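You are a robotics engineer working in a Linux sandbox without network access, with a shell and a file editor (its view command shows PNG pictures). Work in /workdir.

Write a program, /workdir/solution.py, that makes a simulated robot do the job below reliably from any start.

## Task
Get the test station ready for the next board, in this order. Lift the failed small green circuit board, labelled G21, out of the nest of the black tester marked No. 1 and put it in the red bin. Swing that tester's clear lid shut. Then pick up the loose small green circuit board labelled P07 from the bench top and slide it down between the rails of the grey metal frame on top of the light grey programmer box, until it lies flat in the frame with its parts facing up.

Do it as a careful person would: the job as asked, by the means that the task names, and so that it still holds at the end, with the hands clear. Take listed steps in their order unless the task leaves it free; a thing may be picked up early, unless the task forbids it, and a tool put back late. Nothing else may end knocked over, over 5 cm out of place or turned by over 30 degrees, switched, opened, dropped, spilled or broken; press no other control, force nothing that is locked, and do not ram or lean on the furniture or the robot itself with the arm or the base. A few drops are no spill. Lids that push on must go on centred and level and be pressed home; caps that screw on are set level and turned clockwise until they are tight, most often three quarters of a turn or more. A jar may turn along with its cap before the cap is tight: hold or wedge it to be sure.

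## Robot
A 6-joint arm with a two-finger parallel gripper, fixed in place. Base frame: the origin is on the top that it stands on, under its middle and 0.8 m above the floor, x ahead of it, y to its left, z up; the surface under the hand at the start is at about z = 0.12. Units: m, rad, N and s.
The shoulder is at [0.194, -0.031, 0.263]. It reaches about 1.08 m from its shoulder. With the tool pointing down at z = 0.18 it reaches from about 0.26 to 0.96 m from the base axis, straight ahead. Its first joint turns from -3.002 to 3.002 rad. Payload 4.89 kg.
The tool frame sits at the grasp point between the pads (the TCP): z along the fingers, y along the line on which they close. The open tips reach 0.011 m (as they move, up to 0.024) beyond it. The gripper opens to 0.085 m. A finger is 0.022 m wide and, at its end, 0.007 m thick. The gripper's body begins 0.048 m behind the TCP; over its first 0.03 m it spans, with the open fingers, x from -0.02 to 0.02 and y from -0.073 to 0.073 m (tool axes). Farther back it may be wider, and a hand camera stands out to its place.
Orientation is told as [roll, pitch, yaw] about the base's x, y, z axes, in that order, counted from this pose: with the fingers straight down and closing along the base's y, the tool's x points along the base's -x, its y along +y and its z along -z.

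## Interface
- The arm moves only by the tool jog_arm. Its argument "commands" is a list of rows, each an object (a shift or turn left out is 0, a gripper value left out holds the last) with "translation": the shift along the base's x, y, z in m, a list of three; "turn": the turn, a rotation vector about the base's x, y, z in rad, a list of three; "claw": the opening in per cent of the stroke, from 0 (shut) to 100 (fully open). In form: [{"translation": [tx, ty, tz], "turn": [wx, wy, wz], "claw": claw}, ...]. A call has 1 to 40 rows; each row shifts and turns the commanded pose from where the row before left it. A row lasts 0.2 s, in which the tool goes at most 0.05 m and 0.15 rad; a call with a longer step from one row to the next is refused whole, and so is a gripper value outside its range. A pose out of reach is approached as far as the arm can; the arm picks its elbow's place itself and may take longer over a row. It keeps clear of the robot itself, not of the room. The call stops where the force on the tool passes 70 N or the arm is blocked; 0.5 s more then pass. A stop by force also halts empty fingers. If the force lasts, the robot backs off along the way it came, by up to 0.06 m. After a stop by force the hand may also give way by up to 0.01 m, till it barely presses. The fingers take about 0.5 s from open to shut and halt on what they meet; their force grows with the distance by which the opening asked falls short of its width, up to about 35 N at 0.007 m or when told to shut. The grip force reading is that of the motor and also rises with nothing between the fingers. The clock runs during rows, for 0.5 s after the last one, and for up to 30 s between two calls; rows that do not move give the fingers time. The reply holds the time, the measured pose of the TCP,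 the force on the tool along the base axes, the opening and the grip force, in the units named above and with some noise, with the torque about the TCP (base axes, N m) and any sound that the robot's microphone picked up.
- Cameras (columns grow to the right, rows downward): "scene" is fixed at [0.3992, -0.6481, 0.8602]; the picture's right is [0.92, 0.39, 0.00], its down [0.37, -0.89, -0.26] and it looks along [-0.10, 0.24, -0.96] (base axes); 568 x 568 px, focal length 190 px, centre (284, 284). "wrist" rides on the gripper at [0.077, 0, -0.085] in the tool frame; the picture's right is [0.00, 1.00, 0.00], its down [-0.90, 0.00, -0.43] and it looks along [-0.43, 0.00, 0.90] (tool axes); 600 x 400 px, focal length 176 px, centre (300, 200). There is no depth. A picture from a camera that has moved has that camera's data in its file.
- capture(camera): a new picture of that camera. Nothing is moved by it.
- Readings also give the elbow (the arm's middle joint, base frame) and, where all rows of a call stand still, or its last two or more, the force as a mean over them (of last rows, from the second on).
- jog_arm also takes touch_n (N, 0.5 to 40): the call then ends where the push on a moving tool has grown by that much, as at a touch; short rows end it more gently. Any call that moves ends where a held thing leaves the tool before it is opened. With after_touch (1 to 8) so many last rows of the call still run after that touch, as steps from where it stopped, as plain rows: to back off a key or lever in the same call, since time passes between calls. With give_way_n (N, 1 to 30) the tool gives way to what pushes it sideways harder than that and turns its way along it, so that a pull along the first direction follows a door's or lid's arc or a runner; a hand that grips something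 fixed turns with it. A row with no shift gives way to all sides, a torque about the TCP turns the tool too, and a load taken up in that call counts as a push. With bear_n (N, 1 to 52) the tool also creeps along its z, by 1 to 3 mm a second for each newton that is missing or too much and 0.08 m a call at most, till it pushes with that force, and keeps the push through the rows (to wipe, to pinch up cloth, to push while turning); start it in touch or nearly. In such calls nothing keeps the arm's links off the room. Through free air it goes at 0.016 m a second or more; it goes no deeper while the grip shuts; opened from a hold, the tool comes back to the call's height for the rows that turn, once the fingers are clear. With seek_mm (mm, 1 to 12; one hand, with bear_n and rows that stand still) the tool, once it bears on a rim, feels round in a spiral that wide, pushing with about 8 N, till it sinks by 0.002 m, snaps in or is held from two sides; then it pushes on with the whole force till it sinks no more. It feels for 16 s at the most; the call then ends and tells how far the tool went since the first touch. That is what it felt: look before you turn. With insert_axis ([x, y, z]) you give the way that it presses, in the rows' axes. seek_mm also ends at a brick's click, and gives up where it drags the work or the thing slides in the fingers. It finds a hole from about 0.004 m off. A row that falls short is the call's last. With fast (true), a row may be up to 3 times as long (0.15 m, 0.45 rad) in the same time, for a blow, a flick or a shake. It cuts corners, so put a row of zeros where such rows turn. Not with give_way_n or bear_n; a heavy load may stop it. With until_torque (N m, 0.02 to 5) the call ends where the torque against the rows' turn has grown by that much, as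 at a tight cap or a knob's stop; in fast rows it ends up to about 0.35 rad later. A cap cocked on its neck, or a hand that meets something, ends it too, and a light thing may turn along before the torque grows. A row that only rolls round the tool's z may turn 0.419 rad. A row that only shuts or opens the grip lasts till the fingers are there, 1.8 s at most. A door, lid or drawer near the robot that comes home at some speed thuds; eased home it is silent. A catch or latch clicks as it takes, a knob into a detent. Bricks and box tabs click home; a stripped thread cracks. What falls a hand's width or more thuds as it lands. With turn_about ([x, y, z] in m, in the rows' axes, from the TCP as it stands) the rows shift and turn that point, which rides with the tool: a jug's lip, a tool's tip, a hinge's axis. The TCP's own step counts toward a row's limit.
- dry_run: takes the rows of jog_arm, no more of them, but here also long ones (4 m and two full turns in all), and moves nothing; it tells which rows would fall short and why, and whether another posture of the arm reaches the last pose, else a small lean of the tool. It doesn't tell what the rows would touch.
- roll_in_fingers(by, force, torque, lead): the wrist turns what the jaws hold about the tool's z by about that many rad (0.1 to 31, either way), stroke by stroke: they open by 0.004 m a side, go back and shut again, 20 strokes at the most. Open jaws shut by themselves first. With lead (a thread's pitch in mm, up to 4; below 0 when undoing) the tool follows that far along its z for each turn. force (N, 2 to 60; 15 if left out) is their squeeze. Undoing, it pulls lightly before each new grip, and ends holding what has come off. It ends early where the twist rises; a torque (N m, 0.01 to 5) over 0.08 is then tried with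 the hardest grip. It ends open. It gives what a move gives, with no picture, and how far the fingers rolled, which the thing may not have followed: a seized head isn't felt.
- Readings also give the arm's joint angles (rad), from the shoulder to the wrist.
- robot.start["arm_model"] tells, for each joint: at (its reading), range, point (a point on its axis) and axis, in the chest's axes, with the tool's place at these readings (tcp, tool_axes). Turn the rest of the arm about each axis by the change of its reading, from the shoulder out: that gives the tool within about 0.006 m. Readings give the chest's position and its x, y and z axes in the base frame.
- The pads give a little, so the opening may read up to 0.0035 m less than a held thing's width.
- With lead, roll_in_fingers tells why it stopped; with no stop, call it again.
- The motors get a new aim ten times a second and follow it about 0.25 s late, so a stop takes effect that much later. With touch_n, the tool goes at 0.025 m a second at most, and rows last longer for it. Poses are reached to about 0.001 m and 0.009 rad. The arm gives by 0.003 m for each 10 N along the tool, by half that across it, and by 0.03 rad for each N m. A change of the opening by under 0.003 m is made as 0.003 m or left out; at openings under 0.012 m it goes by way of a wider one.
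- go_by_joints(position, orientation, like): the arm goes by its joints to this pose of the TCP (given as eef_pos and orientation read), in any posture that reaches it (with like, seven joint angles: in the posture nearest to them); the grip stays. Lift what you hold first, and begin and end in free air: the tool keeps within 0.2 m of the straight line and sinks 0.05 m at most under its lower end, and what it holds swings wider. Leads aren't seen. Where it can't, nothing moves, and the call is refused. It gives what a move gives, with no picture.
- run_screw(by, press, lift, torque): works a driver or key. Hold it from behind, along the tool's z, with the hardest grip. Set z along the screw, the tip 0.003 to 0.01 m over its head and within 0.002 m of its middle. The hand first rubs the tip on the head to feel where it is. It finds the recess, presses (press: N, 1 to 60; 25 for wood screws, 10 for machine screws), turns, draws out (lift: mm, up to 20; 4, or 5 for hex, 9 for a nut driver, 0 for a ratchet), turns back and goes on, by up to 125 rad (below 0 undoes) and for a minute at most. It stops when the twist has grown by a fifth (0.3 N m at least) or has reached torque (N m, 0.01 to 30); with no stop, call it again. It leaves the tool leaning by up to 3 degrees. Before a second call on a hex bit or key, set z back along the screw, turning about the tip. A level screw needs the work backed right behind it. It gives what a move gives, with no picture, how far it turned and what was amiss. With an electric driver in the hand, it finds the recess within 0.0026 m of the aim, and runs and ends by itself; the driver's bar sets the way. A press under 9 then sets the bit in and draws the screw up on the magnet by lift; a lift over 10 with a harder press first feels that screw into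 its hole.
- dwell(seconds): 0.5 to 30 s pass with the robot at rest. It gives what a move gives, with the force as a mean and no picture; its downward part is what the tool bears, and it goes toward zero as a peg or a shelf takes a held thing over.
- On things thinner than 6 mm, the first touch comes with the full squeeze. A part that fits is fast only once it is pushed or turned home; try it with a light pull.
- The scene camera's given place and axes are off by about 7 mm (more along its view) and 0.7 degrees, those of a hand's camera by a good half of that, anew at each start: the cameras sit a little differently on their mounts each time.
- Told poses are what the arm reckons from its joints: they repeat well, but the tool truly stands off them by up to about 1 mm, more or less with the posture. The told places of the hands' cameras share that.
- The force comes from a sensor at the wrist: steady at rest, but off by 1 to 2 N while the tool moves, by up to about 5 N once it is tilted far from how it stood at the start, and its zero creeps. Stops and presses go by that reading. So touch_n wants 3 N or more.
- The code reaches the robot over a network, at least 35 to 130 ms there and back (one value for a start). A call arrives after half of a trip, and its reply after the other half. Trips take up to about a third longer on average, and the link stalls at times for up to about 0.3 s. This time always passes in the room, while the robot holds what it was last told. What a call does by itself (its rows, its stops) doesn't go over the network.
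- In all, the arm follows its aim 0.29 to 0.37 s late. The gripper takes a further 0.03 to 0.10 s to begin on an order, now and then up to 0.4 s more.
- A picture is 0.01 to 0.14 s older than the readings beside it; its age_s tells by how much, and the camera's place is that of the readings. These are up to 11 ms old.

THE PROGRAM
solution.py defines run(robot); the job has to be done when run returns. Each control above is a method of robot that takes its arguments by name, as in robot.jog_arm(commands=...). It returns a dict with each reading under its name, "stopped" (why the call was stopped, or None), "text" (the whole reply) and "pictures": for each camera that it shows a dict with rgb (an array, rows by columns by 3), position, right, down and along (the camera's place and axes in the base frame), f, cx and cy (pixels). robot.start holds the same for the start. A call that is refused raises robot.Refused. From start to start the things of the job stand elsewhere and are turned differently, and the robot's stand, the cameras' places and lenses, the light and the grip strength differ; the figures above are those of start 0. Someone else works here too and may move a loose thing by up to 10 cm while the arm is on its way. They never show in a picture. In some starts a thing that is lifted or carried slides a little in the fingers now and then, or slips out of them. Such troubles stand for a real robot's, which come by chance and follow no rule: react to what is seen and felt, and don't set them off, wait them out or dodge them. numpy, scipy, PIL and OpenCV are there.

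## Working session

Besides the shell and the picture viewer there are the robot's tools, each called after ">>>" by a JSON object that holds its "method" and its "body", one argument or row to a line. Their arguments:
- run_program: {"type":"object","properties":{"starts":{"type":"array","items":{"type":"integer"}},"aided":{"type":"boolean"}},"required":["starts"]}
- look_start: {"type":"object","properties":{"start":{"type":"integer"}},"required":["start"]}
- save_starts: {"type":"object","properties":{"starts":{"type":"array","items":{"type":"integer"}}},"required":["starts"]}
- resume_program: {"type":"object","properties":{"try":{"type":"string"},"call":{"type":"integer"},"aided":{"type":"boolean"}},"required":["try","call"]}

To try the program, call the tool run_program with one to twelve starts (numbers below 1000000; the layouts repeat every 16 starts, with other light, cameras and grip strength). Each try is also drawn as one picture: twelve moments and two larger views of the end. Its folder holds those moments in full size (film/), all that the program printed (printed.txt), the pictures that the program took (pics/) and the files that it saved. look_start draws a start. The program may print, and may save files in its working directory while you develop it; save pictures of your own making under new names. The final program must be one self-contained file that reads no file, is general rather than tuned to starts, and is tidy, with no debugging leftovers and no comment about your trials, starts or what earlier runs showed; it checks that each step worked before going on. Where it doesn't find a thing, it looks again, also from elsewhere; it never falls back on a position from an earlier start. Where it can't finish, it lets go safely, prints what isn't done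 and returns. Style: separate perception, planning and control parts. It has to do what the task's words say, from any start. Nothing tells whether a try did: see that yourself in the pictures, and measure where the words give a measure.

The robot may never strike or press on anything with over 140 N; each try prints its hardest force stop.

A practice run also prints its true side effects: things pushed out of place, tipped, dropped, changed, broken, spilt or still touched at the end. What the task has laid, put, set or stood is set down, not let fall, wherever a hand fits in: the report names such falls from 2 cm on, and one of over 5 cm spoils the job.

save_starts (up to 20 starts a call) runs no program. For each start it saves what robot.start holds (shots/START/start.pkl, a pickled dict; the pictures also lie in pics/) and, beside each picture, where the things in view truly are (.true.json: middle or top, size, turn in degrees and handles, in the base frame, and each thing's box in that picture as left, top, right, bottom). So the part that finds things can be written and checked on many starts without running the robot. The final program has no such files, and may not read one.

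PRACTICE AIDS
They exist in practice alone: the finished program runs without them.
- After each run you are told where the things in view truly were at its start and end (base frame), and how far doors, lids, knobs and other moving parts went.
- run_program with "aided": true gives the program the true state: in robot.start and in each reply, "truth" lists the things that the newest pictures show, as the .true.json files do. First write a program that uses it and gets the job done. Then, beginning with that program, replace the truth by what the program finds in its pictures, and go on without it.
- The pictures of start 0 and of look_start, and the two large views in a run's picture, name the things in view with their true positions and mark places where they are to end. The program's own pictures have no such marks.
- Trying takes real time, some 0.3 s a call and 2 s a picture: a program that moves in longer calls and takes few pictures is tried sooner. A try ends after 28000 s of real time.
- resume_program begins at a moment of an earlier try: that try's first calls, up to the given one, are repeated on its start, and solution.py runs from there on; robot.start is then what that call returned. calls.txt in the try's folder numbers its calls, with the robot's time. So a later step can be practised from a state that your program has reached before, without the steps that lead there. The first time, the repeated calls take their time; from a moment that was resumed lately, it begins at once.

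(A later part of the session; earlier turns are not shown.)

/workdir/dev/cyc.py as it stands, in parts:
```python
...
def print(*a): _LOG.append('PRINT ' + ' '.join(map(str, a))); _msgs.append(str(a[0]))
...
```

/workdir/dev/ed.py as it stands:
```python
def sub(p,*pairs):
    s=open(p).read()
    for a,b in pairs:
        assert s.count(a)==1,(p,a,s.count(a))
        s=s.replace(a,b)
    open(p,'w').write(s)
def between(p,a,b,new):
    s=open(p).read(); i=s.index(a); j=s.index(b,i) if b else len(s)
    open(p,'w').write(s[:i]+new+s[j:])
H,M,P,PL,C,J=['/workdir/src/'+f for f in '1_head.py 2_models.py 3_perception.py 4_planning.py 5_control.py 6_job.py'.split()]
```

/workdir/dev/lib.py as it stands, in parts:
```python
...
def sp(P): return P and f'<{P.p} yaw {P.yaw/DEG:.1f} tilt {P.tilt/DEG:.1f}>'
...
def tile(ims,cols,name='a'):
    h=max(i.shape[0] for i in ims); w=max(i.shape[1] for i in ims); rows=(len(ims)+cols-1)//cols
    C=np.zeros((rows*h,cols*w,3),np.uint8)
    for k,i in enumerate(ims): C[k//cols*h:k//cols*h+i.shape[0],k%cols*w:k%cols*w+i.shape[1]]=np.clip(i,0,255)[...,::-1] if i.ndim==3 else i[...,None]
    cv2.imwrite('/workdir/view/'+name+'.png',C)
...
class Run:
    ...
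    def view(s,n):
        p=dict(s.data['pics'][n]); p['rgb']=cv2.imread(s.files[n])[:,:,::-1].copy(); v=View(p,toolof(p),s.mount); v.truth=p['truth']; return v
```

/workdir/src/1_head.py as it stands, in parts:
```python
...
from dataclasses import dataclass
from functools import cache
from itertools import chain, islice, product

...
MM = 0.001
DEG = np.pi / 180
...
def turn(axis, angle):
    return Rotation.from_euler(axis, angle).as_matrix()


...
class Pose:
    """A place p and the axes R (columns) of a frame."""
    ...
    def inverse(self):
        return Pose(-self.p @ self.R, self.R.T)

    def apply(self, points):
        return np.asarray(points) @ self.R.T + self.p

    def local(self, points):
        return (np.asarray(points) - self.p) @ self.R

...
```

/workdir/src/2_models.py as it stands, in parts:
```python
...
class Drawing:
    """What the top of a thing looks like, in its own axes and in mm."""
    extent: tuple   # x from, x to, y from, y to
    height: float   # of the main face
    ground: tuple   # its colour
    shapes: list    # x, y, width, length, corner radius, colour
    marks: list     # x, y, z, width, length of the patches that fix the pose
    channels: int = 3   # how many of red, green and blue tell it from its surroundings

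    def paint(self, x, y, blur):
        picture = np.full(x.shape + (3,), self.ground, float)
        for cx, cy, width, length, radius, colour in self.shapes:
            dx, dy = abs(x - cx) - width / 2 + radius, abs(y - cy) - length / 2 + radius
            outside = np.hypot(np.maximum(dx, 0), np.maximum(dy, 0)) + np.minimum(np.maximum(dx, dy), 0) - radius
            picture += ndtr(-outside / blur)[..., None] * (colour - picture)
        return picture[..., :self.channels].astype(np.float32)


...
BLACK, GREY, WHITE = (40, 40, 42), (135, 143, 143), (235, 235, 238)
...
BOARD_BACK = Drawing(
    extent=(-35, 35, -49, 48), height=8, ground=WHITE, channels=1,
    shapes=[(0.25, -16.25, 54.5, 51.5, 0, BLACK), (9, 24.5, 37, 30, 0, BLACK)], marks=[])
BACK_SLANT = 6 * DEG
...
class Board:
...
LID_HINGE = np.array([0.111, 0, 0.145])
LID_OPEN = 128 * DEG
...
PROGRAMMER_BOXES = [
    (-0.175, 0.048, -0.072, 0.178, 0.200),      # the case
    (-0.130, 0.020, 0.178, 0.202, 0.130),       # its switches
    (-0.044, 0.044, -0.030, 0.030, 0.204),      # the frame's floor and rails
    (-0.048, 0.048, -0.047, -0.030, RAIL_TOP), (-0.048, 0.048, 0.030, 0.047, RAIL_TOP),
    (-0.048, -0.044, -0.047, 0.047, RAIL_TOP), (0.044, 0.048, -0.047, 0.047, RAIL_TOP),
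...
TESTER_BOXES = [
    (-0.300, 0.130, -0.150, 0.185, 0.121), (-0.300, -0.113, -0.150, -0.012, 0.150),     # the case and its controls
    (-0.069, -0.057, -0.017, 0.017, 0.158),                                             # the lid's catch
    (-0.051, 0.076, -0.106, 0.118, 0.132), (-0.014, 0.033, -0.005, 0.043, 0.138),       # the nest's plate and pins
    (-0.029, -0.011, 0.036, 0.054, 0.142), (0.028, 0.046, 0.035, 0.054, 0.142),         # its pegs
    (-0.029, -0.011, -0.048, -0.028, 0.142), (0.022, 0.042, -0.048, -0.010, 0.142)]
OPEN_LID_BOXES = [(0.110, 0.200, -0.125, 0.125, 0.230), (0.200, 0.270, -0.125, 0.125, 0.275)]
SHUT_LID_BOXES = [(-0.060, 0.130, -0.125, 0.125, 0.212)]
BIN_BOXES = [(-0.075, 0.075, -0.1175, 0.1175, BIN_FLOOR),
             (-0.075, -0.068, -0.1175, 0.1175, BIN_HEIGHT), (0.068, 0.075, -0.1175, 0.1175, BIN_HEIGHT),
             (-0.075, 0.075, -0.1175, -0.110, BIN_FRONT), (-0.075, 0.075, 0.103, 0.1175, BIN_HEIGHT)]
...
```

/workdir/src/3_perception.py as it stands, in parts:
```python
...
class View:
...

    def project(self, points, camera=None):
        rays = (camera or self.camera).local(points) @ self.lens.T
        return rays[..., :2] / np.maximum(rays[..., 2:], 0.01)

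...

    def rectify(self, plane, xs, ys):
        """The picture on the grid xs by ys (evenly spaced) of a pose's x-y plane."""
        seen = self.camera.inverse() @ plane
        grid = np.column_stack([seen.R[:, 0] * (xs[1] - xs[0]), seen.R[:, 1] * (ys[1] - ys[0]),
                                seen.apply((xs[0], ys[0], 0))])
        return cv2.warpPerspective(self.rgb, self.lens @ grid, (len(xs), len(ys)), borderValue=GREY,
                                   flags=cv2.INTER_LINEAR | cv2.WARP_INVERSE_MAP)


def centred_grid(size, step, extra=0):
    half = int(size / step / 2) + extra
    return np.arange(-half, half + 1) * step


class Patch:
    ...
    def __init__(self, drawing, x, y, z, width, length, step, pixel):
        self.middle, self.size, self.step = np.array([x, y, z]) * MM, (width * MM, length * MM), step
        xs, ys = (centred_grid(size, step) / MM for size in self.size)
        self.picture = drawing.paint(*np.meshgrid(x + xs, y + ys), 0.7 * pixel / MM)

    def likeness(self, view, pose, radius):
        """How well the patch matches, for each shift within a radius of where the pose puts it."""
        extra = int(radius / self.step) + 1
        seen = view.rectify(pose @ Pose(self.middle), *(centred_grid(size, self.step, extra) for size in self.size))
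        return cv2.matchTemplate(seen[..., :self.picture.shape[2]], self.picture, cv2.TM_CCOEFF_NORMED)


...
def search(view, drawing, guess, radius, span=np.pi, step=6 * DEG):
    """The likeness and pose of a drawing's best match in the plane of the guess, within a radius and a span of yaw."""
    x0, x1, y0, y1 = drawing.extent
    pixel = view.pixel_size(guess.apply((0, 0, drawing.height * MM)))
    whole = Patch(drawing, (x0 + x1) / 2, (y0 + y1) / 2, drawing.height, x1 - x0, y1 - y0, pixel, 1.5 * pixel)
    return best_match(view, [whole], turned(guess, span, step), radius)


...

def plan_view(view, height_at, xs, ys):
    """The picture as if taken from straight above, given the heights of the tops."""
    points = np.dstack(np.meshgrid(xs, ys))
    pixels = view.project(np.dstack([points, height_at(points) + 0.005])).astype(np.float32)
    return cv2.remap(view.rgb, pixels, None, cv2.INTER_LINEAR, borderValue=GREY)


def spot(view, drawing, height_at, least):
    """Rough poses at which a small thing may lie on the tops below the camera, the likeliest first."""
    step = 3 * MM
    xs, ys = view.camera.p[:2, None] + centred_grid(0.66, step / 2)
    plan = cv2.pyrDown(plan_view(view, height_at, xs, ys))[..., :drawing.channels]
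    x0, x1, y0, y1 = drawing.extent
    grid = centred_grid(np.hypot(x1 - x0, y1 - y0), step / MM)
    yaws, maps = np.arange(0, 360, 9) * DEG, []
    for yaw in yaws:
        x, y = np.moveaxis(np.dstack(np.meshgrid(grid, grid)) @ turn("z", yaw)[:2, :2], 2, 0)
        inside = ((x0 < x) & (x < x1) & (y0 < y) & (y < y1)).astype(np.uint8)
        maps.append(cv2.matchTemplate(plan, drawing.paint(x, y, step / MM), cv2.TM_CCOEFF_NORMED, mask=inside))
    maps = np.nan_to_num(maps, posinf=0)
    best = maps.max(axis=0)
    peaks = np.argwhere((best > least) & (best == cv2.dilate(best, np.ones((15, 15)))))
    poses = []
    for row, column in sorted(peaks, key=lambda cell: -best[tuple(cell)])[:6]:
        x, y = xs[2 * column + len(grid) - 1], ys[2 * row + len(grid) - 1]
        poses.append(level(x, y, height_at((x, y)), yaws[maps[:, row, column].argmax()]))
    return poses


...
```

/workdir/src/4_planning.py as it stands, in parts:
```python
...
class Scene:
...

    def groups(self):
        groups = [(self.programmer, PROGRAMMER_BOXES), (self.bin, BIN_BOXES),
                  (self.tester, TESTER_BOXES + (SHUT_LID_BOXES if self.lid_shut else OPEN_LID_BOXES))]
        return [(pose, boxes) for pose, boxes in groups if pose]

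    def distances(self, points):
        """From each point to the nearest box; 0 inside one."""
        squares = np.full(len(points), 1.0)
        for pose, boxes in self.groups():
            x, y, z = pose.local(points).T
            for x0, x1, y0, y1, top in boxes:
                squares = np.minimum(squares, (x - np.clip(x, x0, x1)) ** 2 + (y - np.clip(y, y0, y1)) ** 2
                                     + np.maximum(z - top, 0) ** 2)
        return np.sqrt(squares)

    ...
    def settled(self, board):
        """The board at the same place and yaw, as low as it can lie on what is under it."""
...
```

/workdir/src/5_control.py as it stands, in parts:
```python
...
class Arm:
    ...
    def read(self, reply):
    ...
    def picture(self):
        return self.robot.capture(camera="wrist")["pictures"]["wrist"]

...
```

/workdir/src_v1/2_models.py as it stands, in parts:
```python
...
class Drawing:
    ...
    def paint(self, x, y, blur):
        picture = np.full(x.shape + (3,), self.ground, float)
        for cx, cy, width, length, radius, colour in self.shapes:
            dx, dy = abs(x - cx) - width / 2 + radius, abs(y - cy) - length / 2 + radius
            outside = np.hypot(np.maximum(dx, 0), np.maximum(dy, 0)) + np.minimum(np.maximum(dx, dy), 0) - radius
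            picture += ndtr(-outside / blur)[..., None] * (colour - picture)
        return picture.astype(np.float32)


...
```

View /workdir/view/a.png

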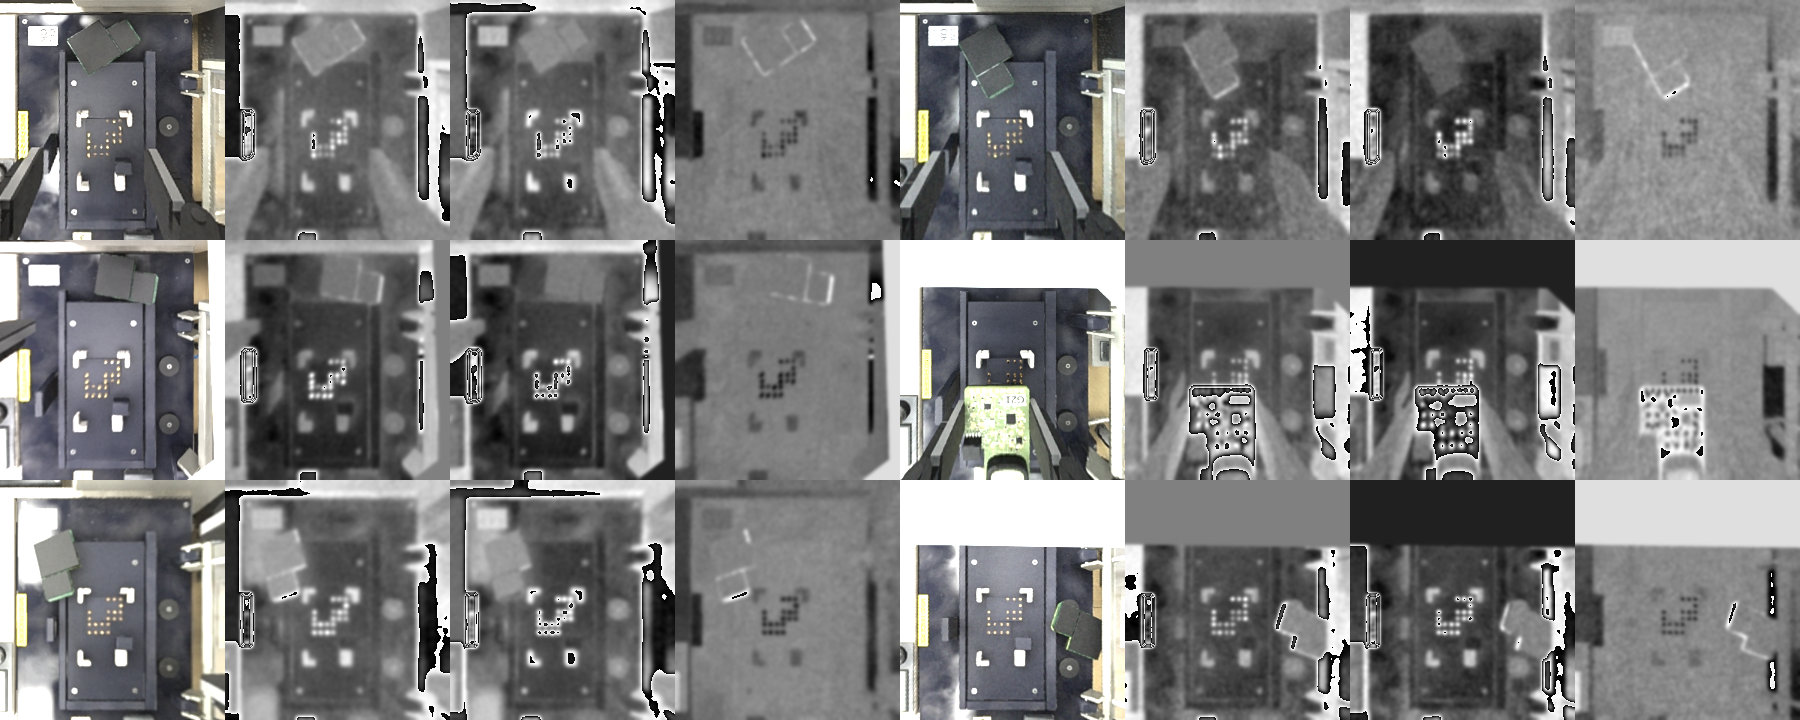

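```bash
cd /workdir && cat > /tmp/v.py <<'E'
exec(open('/workdir/dev/lib.py').read())
cases=[('019_start17',(8,146,129),[285,294,327]),('019_start18',(-8,121,133),[278,284,320,329]),('019_start19',(39,149,129),[218,168,227,260]),('019_start20',(33,84,140),[145,157,185]),('018_start14',(-52,85,134),[75,108]),('020_start33',(109,-2,127),[59,101,62]),('018_start13',(123,762,9),[44,47,63,67,69])]
def col(v,P,s=0.012):
    g=centred_grid(2*s,0.002); return np.median(v.rectify(Pose(P),g,g).reshape(-1,3),axis=0)
f=lambda c:'%3d %3d %3d|%5.2f'%(*c,np.log((c[1]+8)/(c[2]+8)))
for d,p,ns in cases:
    r=Run(d); T=r.scene.tester; P=T.apply(np.array(p)*MM)
    for n in ns:
        v=r.view(n)
        print(d,n,'back',f(col(v,P)),' hand',f(np.median(v.rgb[340:,260:340].reshape(-1,3),axis=0)),' plate',f(col(v,T.apply((0.01,0.066,0.132)),0.008)),' case',f(col(v,T.apply((0.1,0.1,0.121)),0.006)),f(col(v,T.apply((-0.075,0.05,0.121)),0.006)), 'prog',f(col(v,r.scene.programmer.apply((-0.1,0,0.2)))))
E
python /tmp/v.py
```

```text
019_start17 285 back  45  45  44| 0.02  hand  29  29  28| 0.03  plate  55  56  59|-0.05  case  21  21  23|-0.09  42  42  45|-0.07 prog 135 143 143| 0.00
019_start17 294 back  49  49  48| 0.02  hand  35  35  34| 0.02  plate  55  55  60|-0.07  case  26  26  29|-0.08 179 179 180|-0.01 prog 135 143 143| 0.00
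019_start17 327 back  51  51  50| 0.02  hand  36  36  36| 0.00  plate  57  58  63|-0.07  case  23  23  25|-0.08  84  83  85|-0.02 prog 174 167 163| 0.03
019_start18 278 back  40  42  43|-0.01  hand  24  25  25| 0.00  plate  43  46  49|-0.07  case  18  19  23|-0.13  36  39  43|-0.08 prog 135 143 143| 0.00
019_start18 284 back  37  39  39|-0.01  hand  31  33  33| 0.00  plate  39  41  46|-0.10  case  20  22  25|-0.11  90  93  97|-0.04 prog 135 143 143| 0.00
019_start18 320 back  40  41  41|-0.00  hand  29  30  31|-0.03  plate  37  40  44|-0.09  case  18  18  22|-0.13 104 107 109|-0.01 prog 135 135 136|-0.00
019_start18 329 back  46  49  49| 0.00  hand  30  31  32|-0.03  plate  40  43  50|-0.13  case  24  25  30|-0.15  35  37  44|-0.13 prog 135 143 143| 0.00
019_start19 218 back  47  47  47|-0.01  hand  28  28  28| 0.00  plate  66  66  71|-0.07  case  20  20  24|-0.12  40  40  47|-0.14 prog 188 184 185|-0.01
019_start19 168 back  54  53  54|-0.01  hand  32  31  32|-0.03  plate  65  65  70|-0.07  case  17  17  21|-0.14  36  36  43|-0.13 prog 135 143 143| 0.00
019_start19 227 back  73  73  74|-0.01  hand  29  28  29|-0.03  plate  90  90  96|-0.07  case  32  32  36|-0.11  40  41  49|-0.15 prog 135 143 143| 0.00
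019_start19 260 back  53  52  53|-0.01  hand  30  30  30| 0.00  plate  65  65  71|-0.08  case  22  23  26|-0.10  40  40  46|-0.13 prog 199 196 197|-0.01
019_start20 145 back  58  60  59| 0.01  hand  42  43  42| 0.02  plate  61  63  62| 0.01  case  26  27  31|-0.11  55  57  63|-0.08 prog 135 143 143| 0.00
019_start20 157 back  51  53  52| 0.01  hand  41  42  42| 0.00  plate  51  53  52| 0.01  case  21  23  26|-0.08  97  99 101|-0.02 prog 135 143 143| 0.00
019_start20 185 back  54  55  55| 0.01  hand  31  32  31| 0.03  plate  53  55  54| 0.01  case  24  25  29|-0.10  44  45  50|-0.09 prog 182 182 181| 0.01
018_start14 75 back  68  69  66| 0.04  hand  44  44  42| 0.04  plate  49  50  54|-0.07  case  25  26  29|-0.08  48  50  50|-0.01 prog 164 159 153| 0.04
018_start14 108 back  73  74  71| 0.04  hand  38  38  36| 0.04  plate  66  67  70|-0.04  case  30  31  34|-0.07  70  70  69| 0.02 prog 135 143 143| 0.00
020_start33 59 back  39  40  39| 0.02  hand  35  35  34| 0.02  plate  69  70  74|-0.05  case  31  31  36|-0.12  49  51  54|-0.05 prog 135 143 143| 0.00
020_start33 101 back  42  43  41| 0.03  hand  36  36  35| 0.02  plate  64  65  69|-0.06  case  31  32  36|-0.09  59  59  63|-0.06 prog 135 143 143| 0.00
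020_start33 62 back  42  42  41| 0.03  hand  34  34  34| 0.00  plate  49  51  59|-0.13  case  26  27  32|-0.13  37  38  43|-0.11 prog 135 143 143| 0.00
018_start13 44 back  62  56  50| 0.09  hand  49  45  40| 0.10  plate 135 143 143| 0.00  case 135 143 143| 0.00 135 143 143| 0.00 prog 135 143 143| 0.00
018_start13 47 back  61  55  49| 0.09  hand  42  38  34| 0.09  plate 135 143 143| 0.00  case 135 143 143| 0.00 135 143 143| 0.00 prog 135 143 143| 0.00
018_start13 63 back 141  49  37| 0.23  hand  36  34  30| 0.10  plate 135 143 143| 0.00  case 135 143 143| 0.00 135 143 143| 0.00 prog 135 143 143| 0.00
018_start13 67 back 154  59  46| 0.22  hand  42  38  34| 0.09  plate 135 143 143| 0.00  case 135 143 143| 0.00 135 143 143| 0.00 prog 135 143 143| 0.00
018_start13 69 back 135 143 143| 0.00  hand  36  31  27| 0.11  plate 135 143 143| 0.00  case 135 143 143| 0.00 135 143 143| 0.00 prog 135 143 143| 0.00
```

```bash
cd /workdir && cat > /tmp/v.py <<'E'
exec(open('/workdir/dev/lib.py').read())
def unlike(rgb):
    hand=np.median(rgb[-60:,260:340],axis=(0,1))+8
    red,green,blue=cv2.split((cv2.GaussianBlur(rgb,(0,0),1.0)+8)/hand)
    bluish=cv2.GaussianBlur(np.log(blue/green),(0,0),0.8)
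    return 255*np.clip(np.maximum((bluish-0.01)/0.06,(red-1.8)/1.0),0,1)
ims=[]
for d,n in [('019_start17',285),('019_start18',320),('019_start19',227),('019_start20',185),('018_start14',75),('020_start33',59),('018_start13',44),('020_start33',56),('019_start20',145)]:
    v=Run(d).view(n); ims.append(unlike(v.rgb)[:300])
tile(ims,3)
E
python /tmp/v.py
```

```text
(no output)
```

View /workdir/view/a.png

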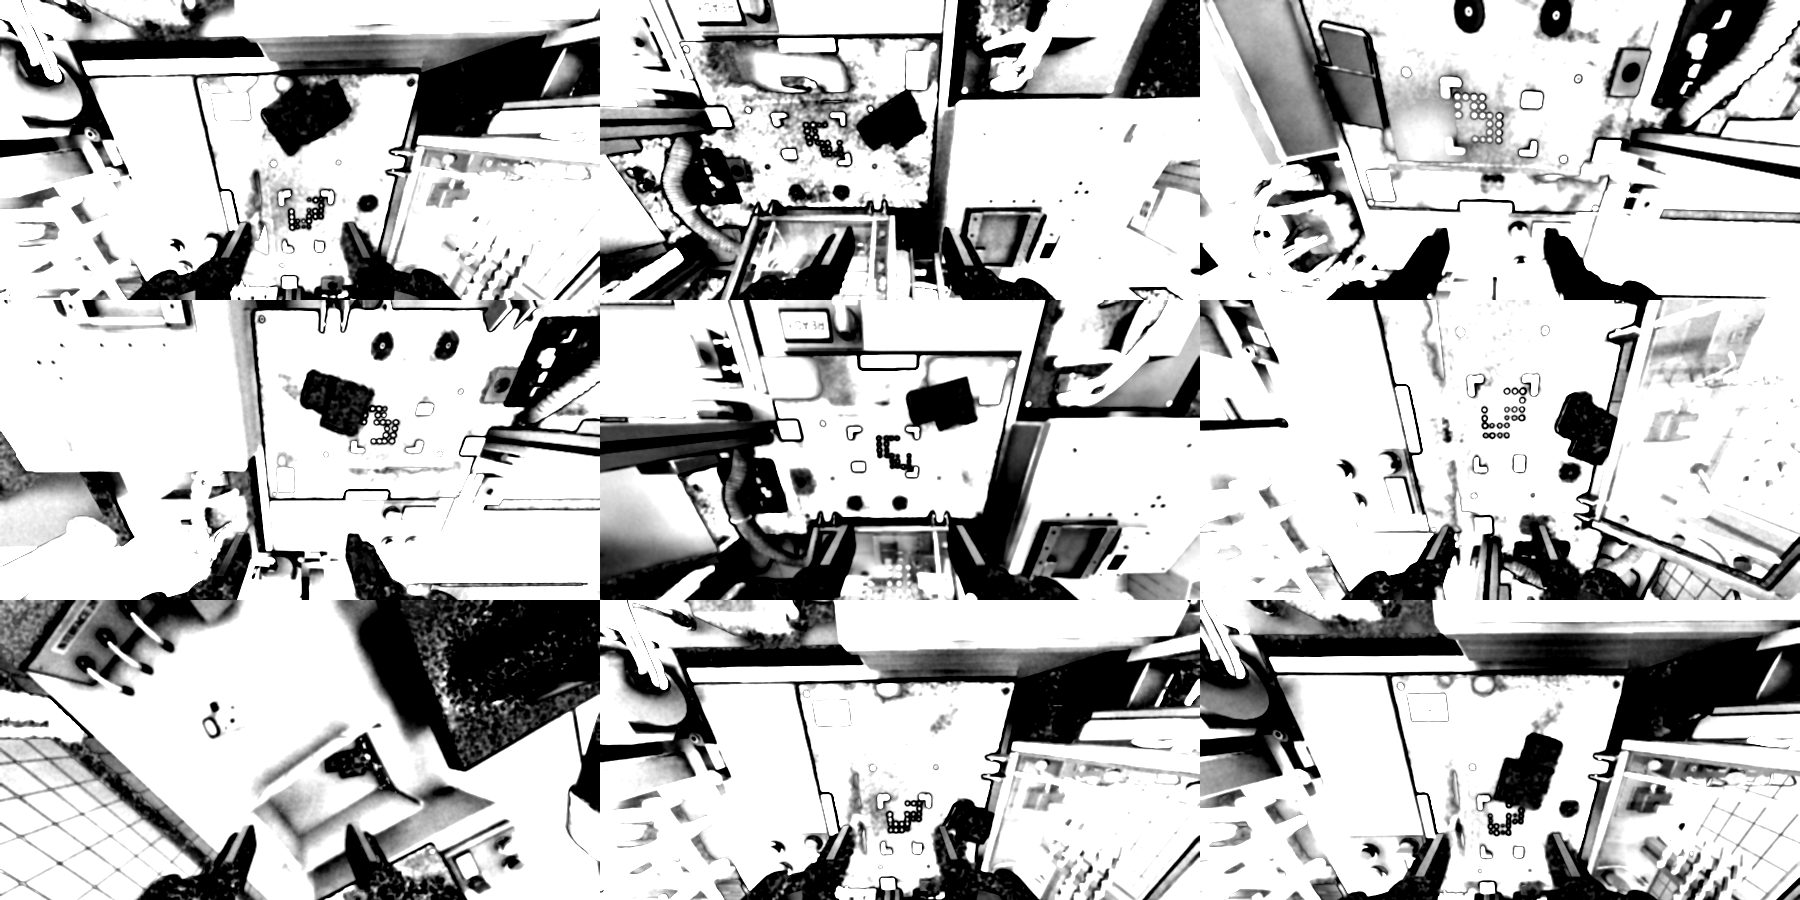

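```bash
cd /workdir && cat > /tmp/e.py <<'E'
exec(open('/workdir/dev/ed.py').read())
sub(H,("from functools import cache\n","from functools import cache, cached_property\n"))
sub(M,("    channels: int = 3   # how many of red, green and blue tell it from its surroundings\n",'    layer: str = "rgb"  # of a view, in which it is looked for\n'),
 ("np.full(x.shape + (3,), self.ground, float)","np.full(x.shape + (len(self.ground),), self.ground, float)"),
 ("picture[..., :self.channels].astype","picture.astype"),
 ("height=8, ground=WHITE, channels=1,\n    shapes=[(0.25, -16.25, 54.5, 51.5, 0, BLACK), (9, 24.5, 37, 30, 0, BLACK)], marks=[])",
  'height=8, ground=(255,), layer="off_black",\n    shapes=[(0.25, -16.25, 54.5, 51.5, 0, 0), (9, 24.5, 37, 30, 0, 0)], marks=[])'))
sub(P,("    def project(self, points, camera=None):",'''    @cached_property
    def off_black(self):
        """How unlike each pixel is to the black of the hand. A board's back has that black; the testers are bluish."""
        hand = np.median(self.rgb[-60:, self.rgb.shape[1] // 2 + np.arange(-40, 40)], axis=(0, 1))
        red, green, blue = cv2.split((cv2.GaussianBlur(self.rgb, (0, 0), 1) + 8) / (hand + 8))
        bluish = (cv2.GaussianBlur(np.log(blue / green), (0, 0), 0.8) - 0.01) / 0.06
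        reddish = (np.log(red / green) - 0.04) / 0.1
        return 255 * np.clip(np.max([bluish, reddish, red - 2], axis=0), 0, 1)

    def project(self, points, camera=None):'''),
 ("    def rectify(self, plane, xs, ys):",'    def rectify(self, plane, xs, ys, layer="rgb"):'),
 ("cv2.warpPerspective(self.rgb, self.lens","cv2.warpPerspective(getattr(self, layer), self.lens"),
 ("        xs, ys = (centred_grid(size, step) / MM for size in self.size)\n","        xs, ys = (centred_grid(size, step) / MM for size in self.size)\n        self.layer = drawing.layer\n"),
 ("""        seen = view.rectify(pose @ Pose(self.middle), *(centred_grid(size, self.step, extra) for size in self.size))
        return cv2.matchTemplate(seen[..., :self.picture.shape[2]], self.picture, cv2.TM_CCOEFF_NORMED)""",
  """        xs, ys = (centred_grid(size, self.step, extra) for size in self.size)
        seen = view.rectify(pose @ Pose(self.middle), xs, ys, self.layer)
        return cv2.matchTemplate(seen, self.picture, cv2.TM_CCOEFF_NORMED)"""),
 ("def plan_view(view, height_at, xs, ys):","def plan_view(view, layer, height_at, xs, ys):"),
 ("cv2.remap(view.rgb, pixels","cv2.remap(getattr(view, layer), pixels"),
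 ("plan_view(view, height_at, xs, ys))[..., :drawing.channels]","plan_view(view, drawing.layer, height_at, xs, ys))"))
E
python /tmp/e.py; grep -h -A12 '"far tester lid"' shots/0/*wrist*.true.json | tr -d ' \n' | cut -c1-400; echo
cat > /tmp/v.py <<'E'
exec(open('/workdir/dev/lib.py').read())
ims=[]
for d,n in [('020_start33',59),('020_start33',56),('019_start20',185),('019_start18',320),('020_start33',62),('019_start19',227)]:
    r=Run(d); v=r.view(n); T=r.scene.tester
    c=v.project(T.apply((0.14,0,0.17))); s=3
    x0,y0=int(np.clip(c[0]-100,0,400)),int(np.clip(c[1]-100,0,200))
    im=cv2.resize(v.rgb[y0:y0+200,x0:x0+200],None,fx=s,fy=s,interpolation=cv2.INTER_CUBIC)*1.3
    L=T@Pose(LID_HINGE,turn('y',LID_OPEN))
    def line(a,b,col):
        p=[(v.project(q)-(x0,y0)+.5)*s for q in (a,b)]; cv2.line(im,tuple(int(x) for x in p[0]),tuple(int(x) for x in p[1]),col,1)
    line(L.apply((0,-0.12,0)),L.apply((0,0.12,0)),(255,0,0))
    for z,col in((0,(0,255,0)),(-0.016,(255,0,255))):
        q=[(-0.012,-0.115,z),(-0.012,0.115,z),(-0.18,0.115,z),(-0.18,-0.115,z)]
        for i in range(4): line(L.apply(q[i]),L.apply(q[(i+1)%4]),col)
    ims.append(im); print(T.local(v.camera.p))
tile(ims,3)
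E
python /tmp/v.py
```

```text
[0.0061 0.0177 0.3511]
[0.0052 0.1492 0.3516]
[0.0219 0.1286 0.3986]
[-0.0234  0.1322  0.4056]
[-0.1248  0.0996  0.3511]
[ 0.0101 -0.0029  0.3421]grep: shots/0/*wrist*.true.json: No such file or directory
```

View /workdir/view/a.png

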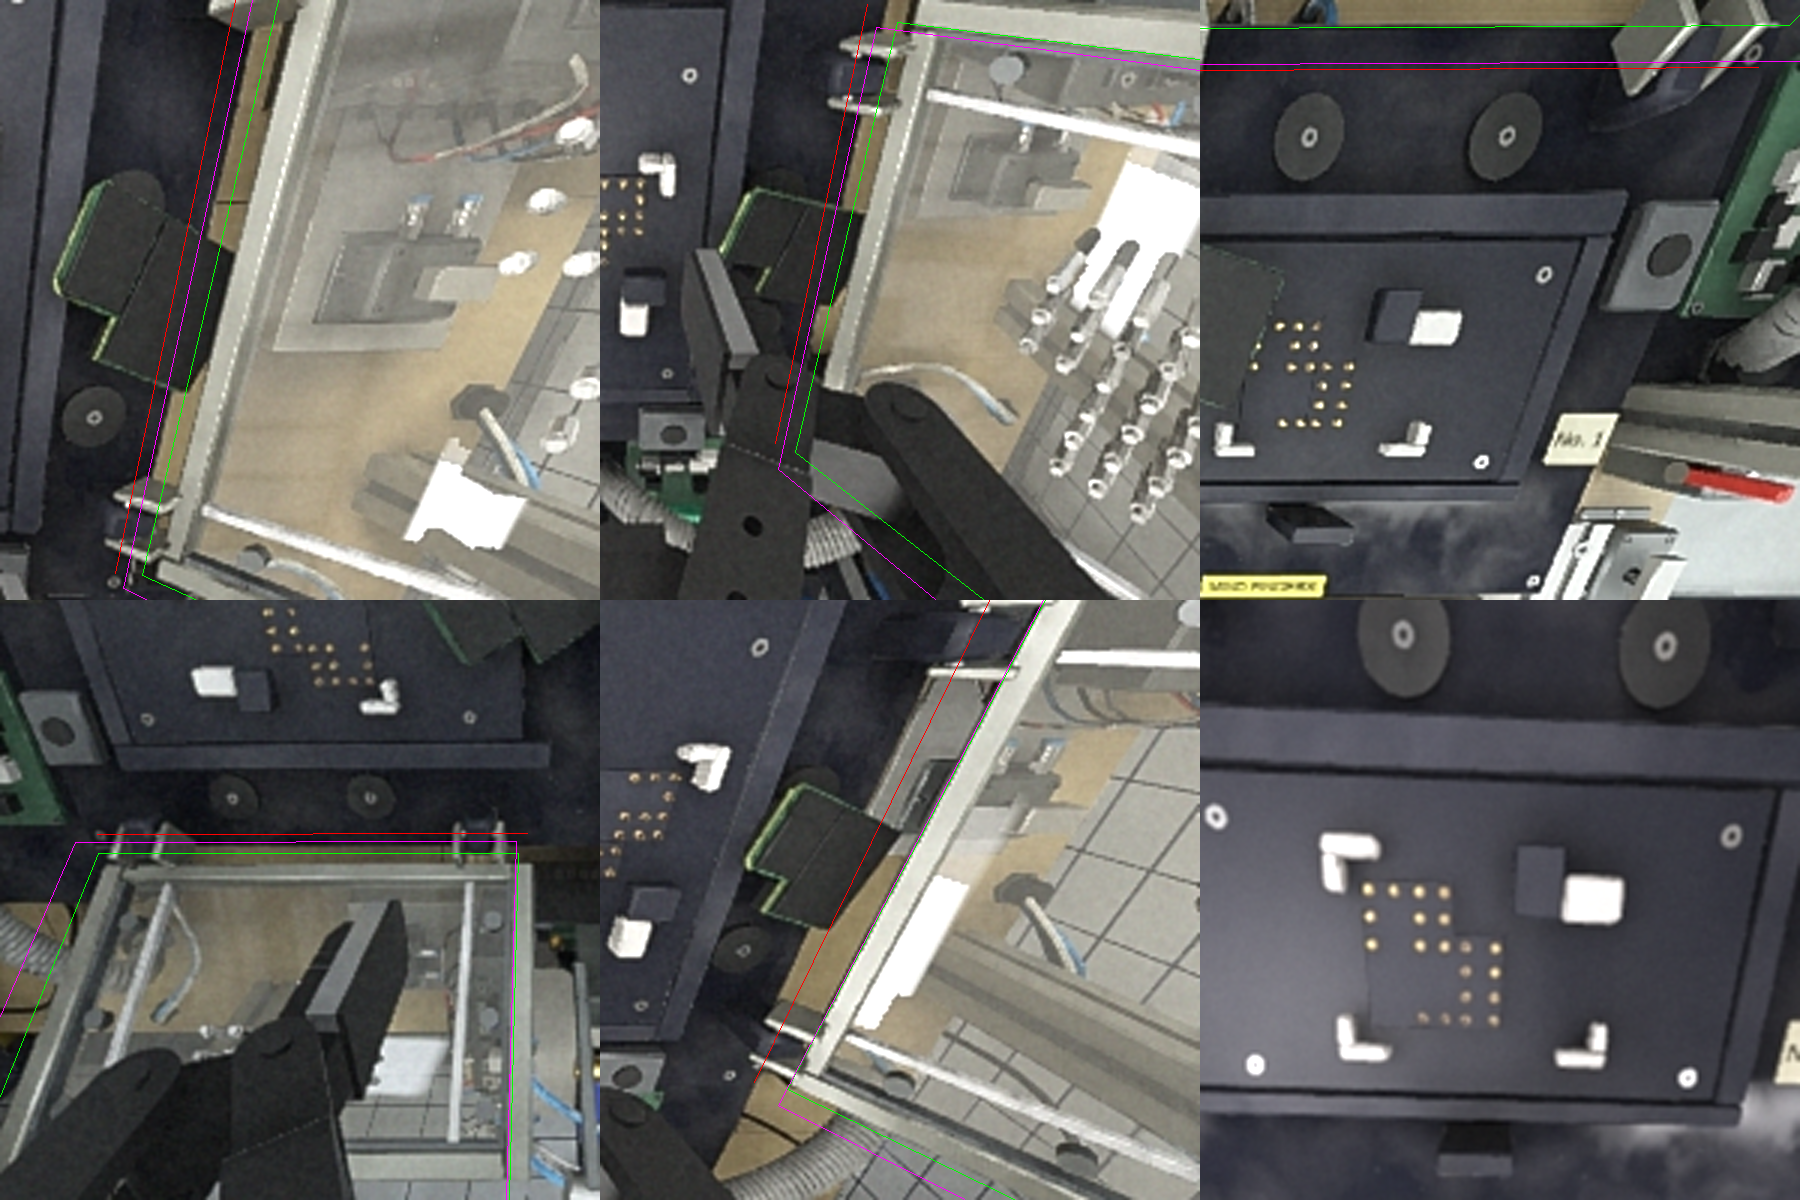

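```bash
cd /workdir && cat > /tmp/e.py <<'E'
exec(open('/workdir/dev/ed.py').read())
sub(M,("(-0.300, 0.130, -0.150, 0.185, 0.121), (-0.300","(-0.300, 0.125, -0.150, 0.185, 0.121), (-0.300"),
 ("OPEN_LID_BOXES = [(0.110, 0.200, -0.125, 0.125, 0.230), (0.200, 0.270, -0.125, 0.125, 0.275)]",
  "OPEN_LID_BOXES = [(0.098, 0.130, -0.105, -0.070, 0.156), (0.098, 0.130, 0.070, 0.105, 0.156),   # hinges and slope\n"
  "                  *[(0.122 + 0.015 * k, 0.270, -0.125, 0.125, 0.175 + 0.02 * k) for k in range(6)]]"))
sub(PL,('''    def groups(self):
        groups = [(self.programmer, PROGRAMMER_BOXES), (self.bin, BIN_BOXES),
                  (self.tester, TESTER_BOXES + (SHUT_LID_BOXES if self.lid_shut else OPEN_LID_BOXES))]
''','''    def groups(self, with_lid):
        lid = [] if not with_lid else SHUT_LID_BOXES if self.lid_shut else OPEN_LID_BOXES
        groups = [(self.programmer, PROGRAMMER_BOXES), (self.bin, BIN_BOXES), (self.tester, TESTER_BOXES + lid)]
'''),
 ("""        for pose, boxes in self.groups():
            x, y, z = pose""","""        for pose, boxes in self.groups(with_lid=True):
            x, y, z = pose"""),
 ("""        for pose, boxes in self.groups():
            x, y = np""","""        for pose, boxes in self.groups(with_lid=False):
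            x, y = np"""))
E
python /tmp/e.py; time python dev/t_spot.py 019_start17:270:400 019_start18:265:400 019_start19:160:300 019_start20:130:300 018_start14:40:110 020_start33:45:136 018_start13:40:100 016_start4:0:200 | grep -v " F TRUE"| cut -c1-150
```

```text
019_start17 279 B UNSEEN d=0.29 [0.073, -0.632, 0.129] 173 px [272. 195.]
019_start17 306 F UNSEEN d=0.46 [0.305, -0.236, 0.005] 0 px [180. 191.]
019_start17 318 B UNSEEN d=0.39 [0.073, -0.632, 0.129] 173 px [352. 151.]
019_start17 339 F UNSEEN d=0.35 [0.305, -0.236, 0.005] 0 px [269. 135.]
019_start17 351 F UNSEEN d=0.46 [0.305, -0.236, 0.005] 0 px [246. 240.]
019_start18 272 B UNSEEN d=0.30 [0.156, -0.607, 0.133] 164 px [259. 216.]
019_start18 278 B TRUE lk=0.87 d=0.23 err [ 0.7 -2.2  3.5] yaw -177.6 tilt 13/164
019_start18 284 B TRUE lk=0.92 d=0.25 err [ 0.1 -6.5  4.6] yaw -177.8 tilt 13/164
019_start18 287 B TRUE lk=0.85 d=0.27 err [-2.2 -5.2  4. ] yaw -170.0 tilt 0/164
019_start18 290 F UNSEEN d=0.39 [0.42, -0.197, 0.005] 0 px [301. 208.]
019_start18 311 F UNSEEN d=0.58 [0.42, -0.197, 0.005] 0 px [165.  25.]
019_start18 311 B UNSEEN d=0.40 [0.156, -0.607, 0.133] 164 px [362. 166.]
019_start18 317 F UNSEEN d=0.57 [0.42, -0.197, 0.005] 0 px [241. 200.]
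019_start18 320 B TRUE lk=0.83 d=0.27 err [ 0.3 -2.7  3.9] yaw -177.6 tilt 13/164
019_start18 323 F UNSEEN d=0.47 [0.42, -0.197, 0.005] 0 px [320. 230.]
019_start18 326 B UNSEEN d=0.32 [0.156, -0.607, 0.133] 164 px [376. 124.]
019_start18 329 B TRUE lk=0.87 d=0.31 err [-0.6 -5.2  4. ] yaw -170.0 tilt 0/164
019_start19 165 B UNSEEN d=0.29 [0.204, -0.629, 0.129] 167 px [297. 176.]
019_start19 168 B UNSEEN d=0.22 [0.204, -0.629, 0.129] 167 px [298. 146.]
019_start19 186 F UNSEEN d=0.39 [0.405, -0.171, 0.005] 0 px [337. 203.]
019_start19 207 B UNSEEN d=0.28 [0.204, -0.629, 0.129] 167 px [318. 133.]
019_start19 218 B UNSEEN d=0.22 [0.204, -0.629, 0.129] 167 px [320. 135.]
019_start19 239 F UNSEEN d=0.39 [0.405, -0.171, 0.005] 0 px [334. 204.]
019_start19 260 B UNSEEN d=0.28 [0.204, -0.629, 0.129] 167 px [318. 134.]
019_start19 269 F UNSEEN d=0.59 [0.405, -0.171, 0.005] 0 px [395. 191.]
019_start19 269 B UNSEEN d=0.41 [0.204, -0.629, 0.129] 167 px [198. 104.]
019_start19 291 F UNSEEN d=0.39 [0.405, -0.171, 0.005] 0 px [334. 204.]
019_start20 139 B UNSEEN d=0.33 [0.147, -0.644, 0.14] 176 px [278. 249.]
019_start20 142 B UNSEEN d=0.35 [0.147, -0.644, 0.14] 176 px [275. 261.]
019_start20 145 B TRUE lk=0.92 d=0.22 err [-0.9  3.6  1.4] yaw -179.8 tilt 10/176
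019_start20 154 B TRUE lk=0.85 d=0.27 err [-6.2  1.4  1.5] yaw 177.2 tilt 10/176
019_start20 157 B UNSEEN d=0.23 [0.147, -0.644, 0.14] 176 px [370. 157.]
019_start20 175 B UNSEEN d=0.40 [0.147, -0.644, 0.14] 176 px [404. 150.]
019_start20 182 B UNSEEN d=0.43 [0.147, -0.644, 0.14] 176 px [280. 233.]
019_start20 185 B TRUE lk=0.88 d=0.27 err [0.4 3.  1.3] yaw 179.9 tilt 11/176
019_start20 191 F UNSEEN d=0.43 [0.37, -0.241, 0.005] 0 px [320. 216.]
019_start20 197 B TRUE lk=0.90 d=0.31 err [-4.3  1.5  1.3] yaw 179.7 tilt 12/176
019_start20 200 B UNSEEN d=0.30 [0.147, -0.644, 0.14] 176 px [241. 107.]
019_start20 212 F UNSEEN d=0.43 [0.37, -0.241, 0.005] 0 px [278. 240.]
018_start14 69 B UNSEEN d=0.31 [0.062, -0.643, 0.134] 162 px [189. 108.]
018_start14 75 B TRUE lk=0.89 d=0.28 err [ 4.3 -4.5  3. ] yaw -179.0 tilt 0/162
018_start14 84 F UNSEEN d=0.48 [0.37, -0.206, 0.005] 0 px [266. 217.]
018_start14 96 F UNSEEN d=0.49 [0.37, -0.206, 0.005] 0 px [303. 229.]
018_start14 108 B TRUE lk=0.90 d=0.28 err [ 6.2 -3.1  3. ] yaw 178.0 tilt 0/162
020_start33 65 F FALSE lk=0.75 d=0.43 <[ 0.3055 -0.2374 -0.    ] yaw -87.5 tilt 0.0>
020_start33 68 F FALSE lk=0.74 d=0.38 <[ 0.3047 -0.2358 -0.    ] yaw -87.6 tilt 0.0>
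020_start33 71 F FALSE lk=0.73 d=0.35 <[ 0.305  -0.2351 -0.    ] yaw -87.7 tilt 0.0>
020_start33 74 F FALSE lk=0.78 d=0.39 <[ 0.3049 -0.2351 -0.    ] yaw -87.5 tilt 0.0>
020_start33 114 F FALSE lk=0.75 d=0.38 <[ 0.3049 -0.2353 -0.    ] yaw -87.4 tilt 0.0>
020_start33 117 F FALSE lk=0.69 d=0.36 <[ 0.3057 -0.2352  0.    ] yaw -87.4 tilt 0.0>
020_start33 123 F FALSE lk=0.75 d=0.37 <[ 0.3063 -0.2359 -0.    ] yaw -87.4 tilt 0.0>
018_start13 44 B UNSEEN d=0.38 [0.288, 0.034, 0.009] 174 px [343. 164.]
018_start13 47 B TRUE lk=0.89 d=0.35 err [ 2.5 -0.5  0. ] yaw -180.0 tilt 0/174
016_start4 5 F UNSEEN d=0.45 [0.37, -0.241, 0.005] 0 px [198. 109.]
016_start4 5 B TRUE lk=0.99 d=0.41 err [ 0.1 -0.4 -0. ] yaw 179.0 tilt 0/174
016_start4 8 B TRUE lk=0.98 d=0.42 err [ 0.7 -2.3 -0. ] yaw 179.0 tilt 0/174
016_start4 11 B TRUE lk=0.98 d=0.34 err [ 0.8 -1.6 -0. ] yaw 179.0 tilt 0/174
016_start4 14 B TRUE lk=0.87 d=0.24 err [ 0.  -1.8 -0. ] yaw 179.0 tilt 0/174
016_start4 26 B TRUE lk=0.95 d=0.24 err [ 0.3  0.1 -0. ] yaw 179.0 tilt 0/174
016_start4 29 F UNSEEN d=0.27 [0.37, -0.241, 0.005] 0 px [291. 294.]
016_start4 32 F UNSEEN d=0.25 [0.37, -0.241, 0.005] 0 px [291. 316.]
real	2m34.180s
user	5m1.580s
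sys	0m3.580s
```

```bash
cd /workdir && cat > /tmp/v.py <<'E'
exec(open('/workdir/dev/lib.py').read())
OUT=np.array([(-27,-42,8),(27.5,-42,8),(27.5,39.5,8),(-9.5,39.5,8),(-9.5,9.5,8),(-27,9.5,8)])*MM
ims=[]
for d,n,p in [('019_start17',285,(8,146,129)),('019_start17',327,(8,146,129)),('019_start19',168,(39,149,129)),('019_start19',260,(39,149,129)),('019_start20',157,(33,84,140)),('020_start33',59,(109,-2,127)),('020_start33',62,(109,-2,127)),('020_start33',101,(109,-2,127))]:
    r=Run(d); v=r.view(n); T=r.scene.tester; P=T.apply(np.array(p)*MM)
    gs=spot(v,BOARD_BACK,r.scene.height_at,0.4); g=[x for x in gs if np.hypot(*(x.p-P)[:2])<0.03]
    c=v.project(P); s=4; x0,y0=int(np.clip(c[0]-55,0,490)),int(np.clip(c[1]-55,0,290))
    im=cv2.resize(np.dstack([v.off_black]*3)[y0:y0+110,x0:x0+110],None,fx=s,fy=s,interpolation=cv2.INTER_CUBIC)*0.5+cv2.resize(v.rgb[y0:y0+110,x0:x0+110],None,fx=s,fy=s,interpolation=cv2.INTER_CUBIC)
    msg=f'{d} {n} spots {len(gs)} hi {[np.hypot(*(x.p-P)[:2])<0.03 for x in spot(v,BOARD_BACK,r.scene.height_at,0.75)]}'
    if g:
        a=search(v,BOARD_BACK,g[0],0.025,15*DEG,3*DEG); b=search(v,BOARD_BACK,r.scene.settled(Board(a[1],BOARD_BACK)).pose,0.025,15*DEG,3*DEG)
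        msg+=f' {a[0]:.2f} {sp(T.inverse()@a[1])} {b[0]:.2f} {sp(T.inverse()@b[1])}'
        for q,col in((a[1],(255,0,0)),(b[1],(0,255,0))):
            cv2.polylines(im,[((v.project(q.apply(OUT))-(x0,y0)+.5)*s).astype(np.int32)],True,col,1)
    print(msg); ims.append(im)
tile(ims,4)
E
python /tmp/v.py
```

```text
019_start17 285 spots 6 hi [np.False_] 0.67 <[0.0134 0.1343 0.121 ] yaw 138.2 tilt 0.0> 0.69 <[0.0133 0.1347 0.1289] yaw 137.4 tilt 9.8>
019_start17 327 spots 6 hi [] 0.66 <[0.0143 0.1337 0.121 ] yaw 138.2 tilt 0.0> 0.68 <[0.0135 0.1331 0.129 ] yaw 137.4 tilt 9.8>
019_start19 168 spots 6 hi [np.True_] 0.74 <[0.0423 0.1455 0.121 ] yaw -95.8 tilt 0.0> 0.77 <[0.0421 0.1459 0.1264] yaw -95.8 tilt 12.4>
019_start19 260 spots 6 hi [np.False_, np.True_] 0.75 <[0.0386 0.1372 0.121 ] yaw 99.2 tilt 0.0> 0.74 <[0.0389 0.1367 0.1272] yaw 99.2 tilt 13.7>
019_start20 157 spots 6 hi [np.True_, np.False_] 0.81 <[0.0334 0.085  0.132 ] yaw -12.1 tilt 0.0> 0.81 <[0.0332 0.0847 0.1366] yaw -16.4 tilt 12.3>
020_start33 59 spots 6 hi [] 0.80 <[ 0.1043 -0.0021  0.121 ] yaw 66.0 tilt 0.0> 0.84 <[ 0.1005 -0.0013  0.1263] yaw 68.1 tilt 12.0>
020_start33 62 spots 6 hi [np.True_, np.False_] 0.67 <[ 0.1121 -0.0024  0.121 ] yaw -135.0 tilt 0.0> 0.62 <[ 0.1047 -0.0001  0.1255] yaw -127.4 tilt 12.6>
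020_start33 101 spots 6 hi [np.False_] 0.77 <[ 0.1022 -0.0016  0.121 ] yaw 66.0 tilt 0.0> 0.79 <[ 0.0986 -0.0007  0.1268] yaw 67.9 tilt 12.8>
```

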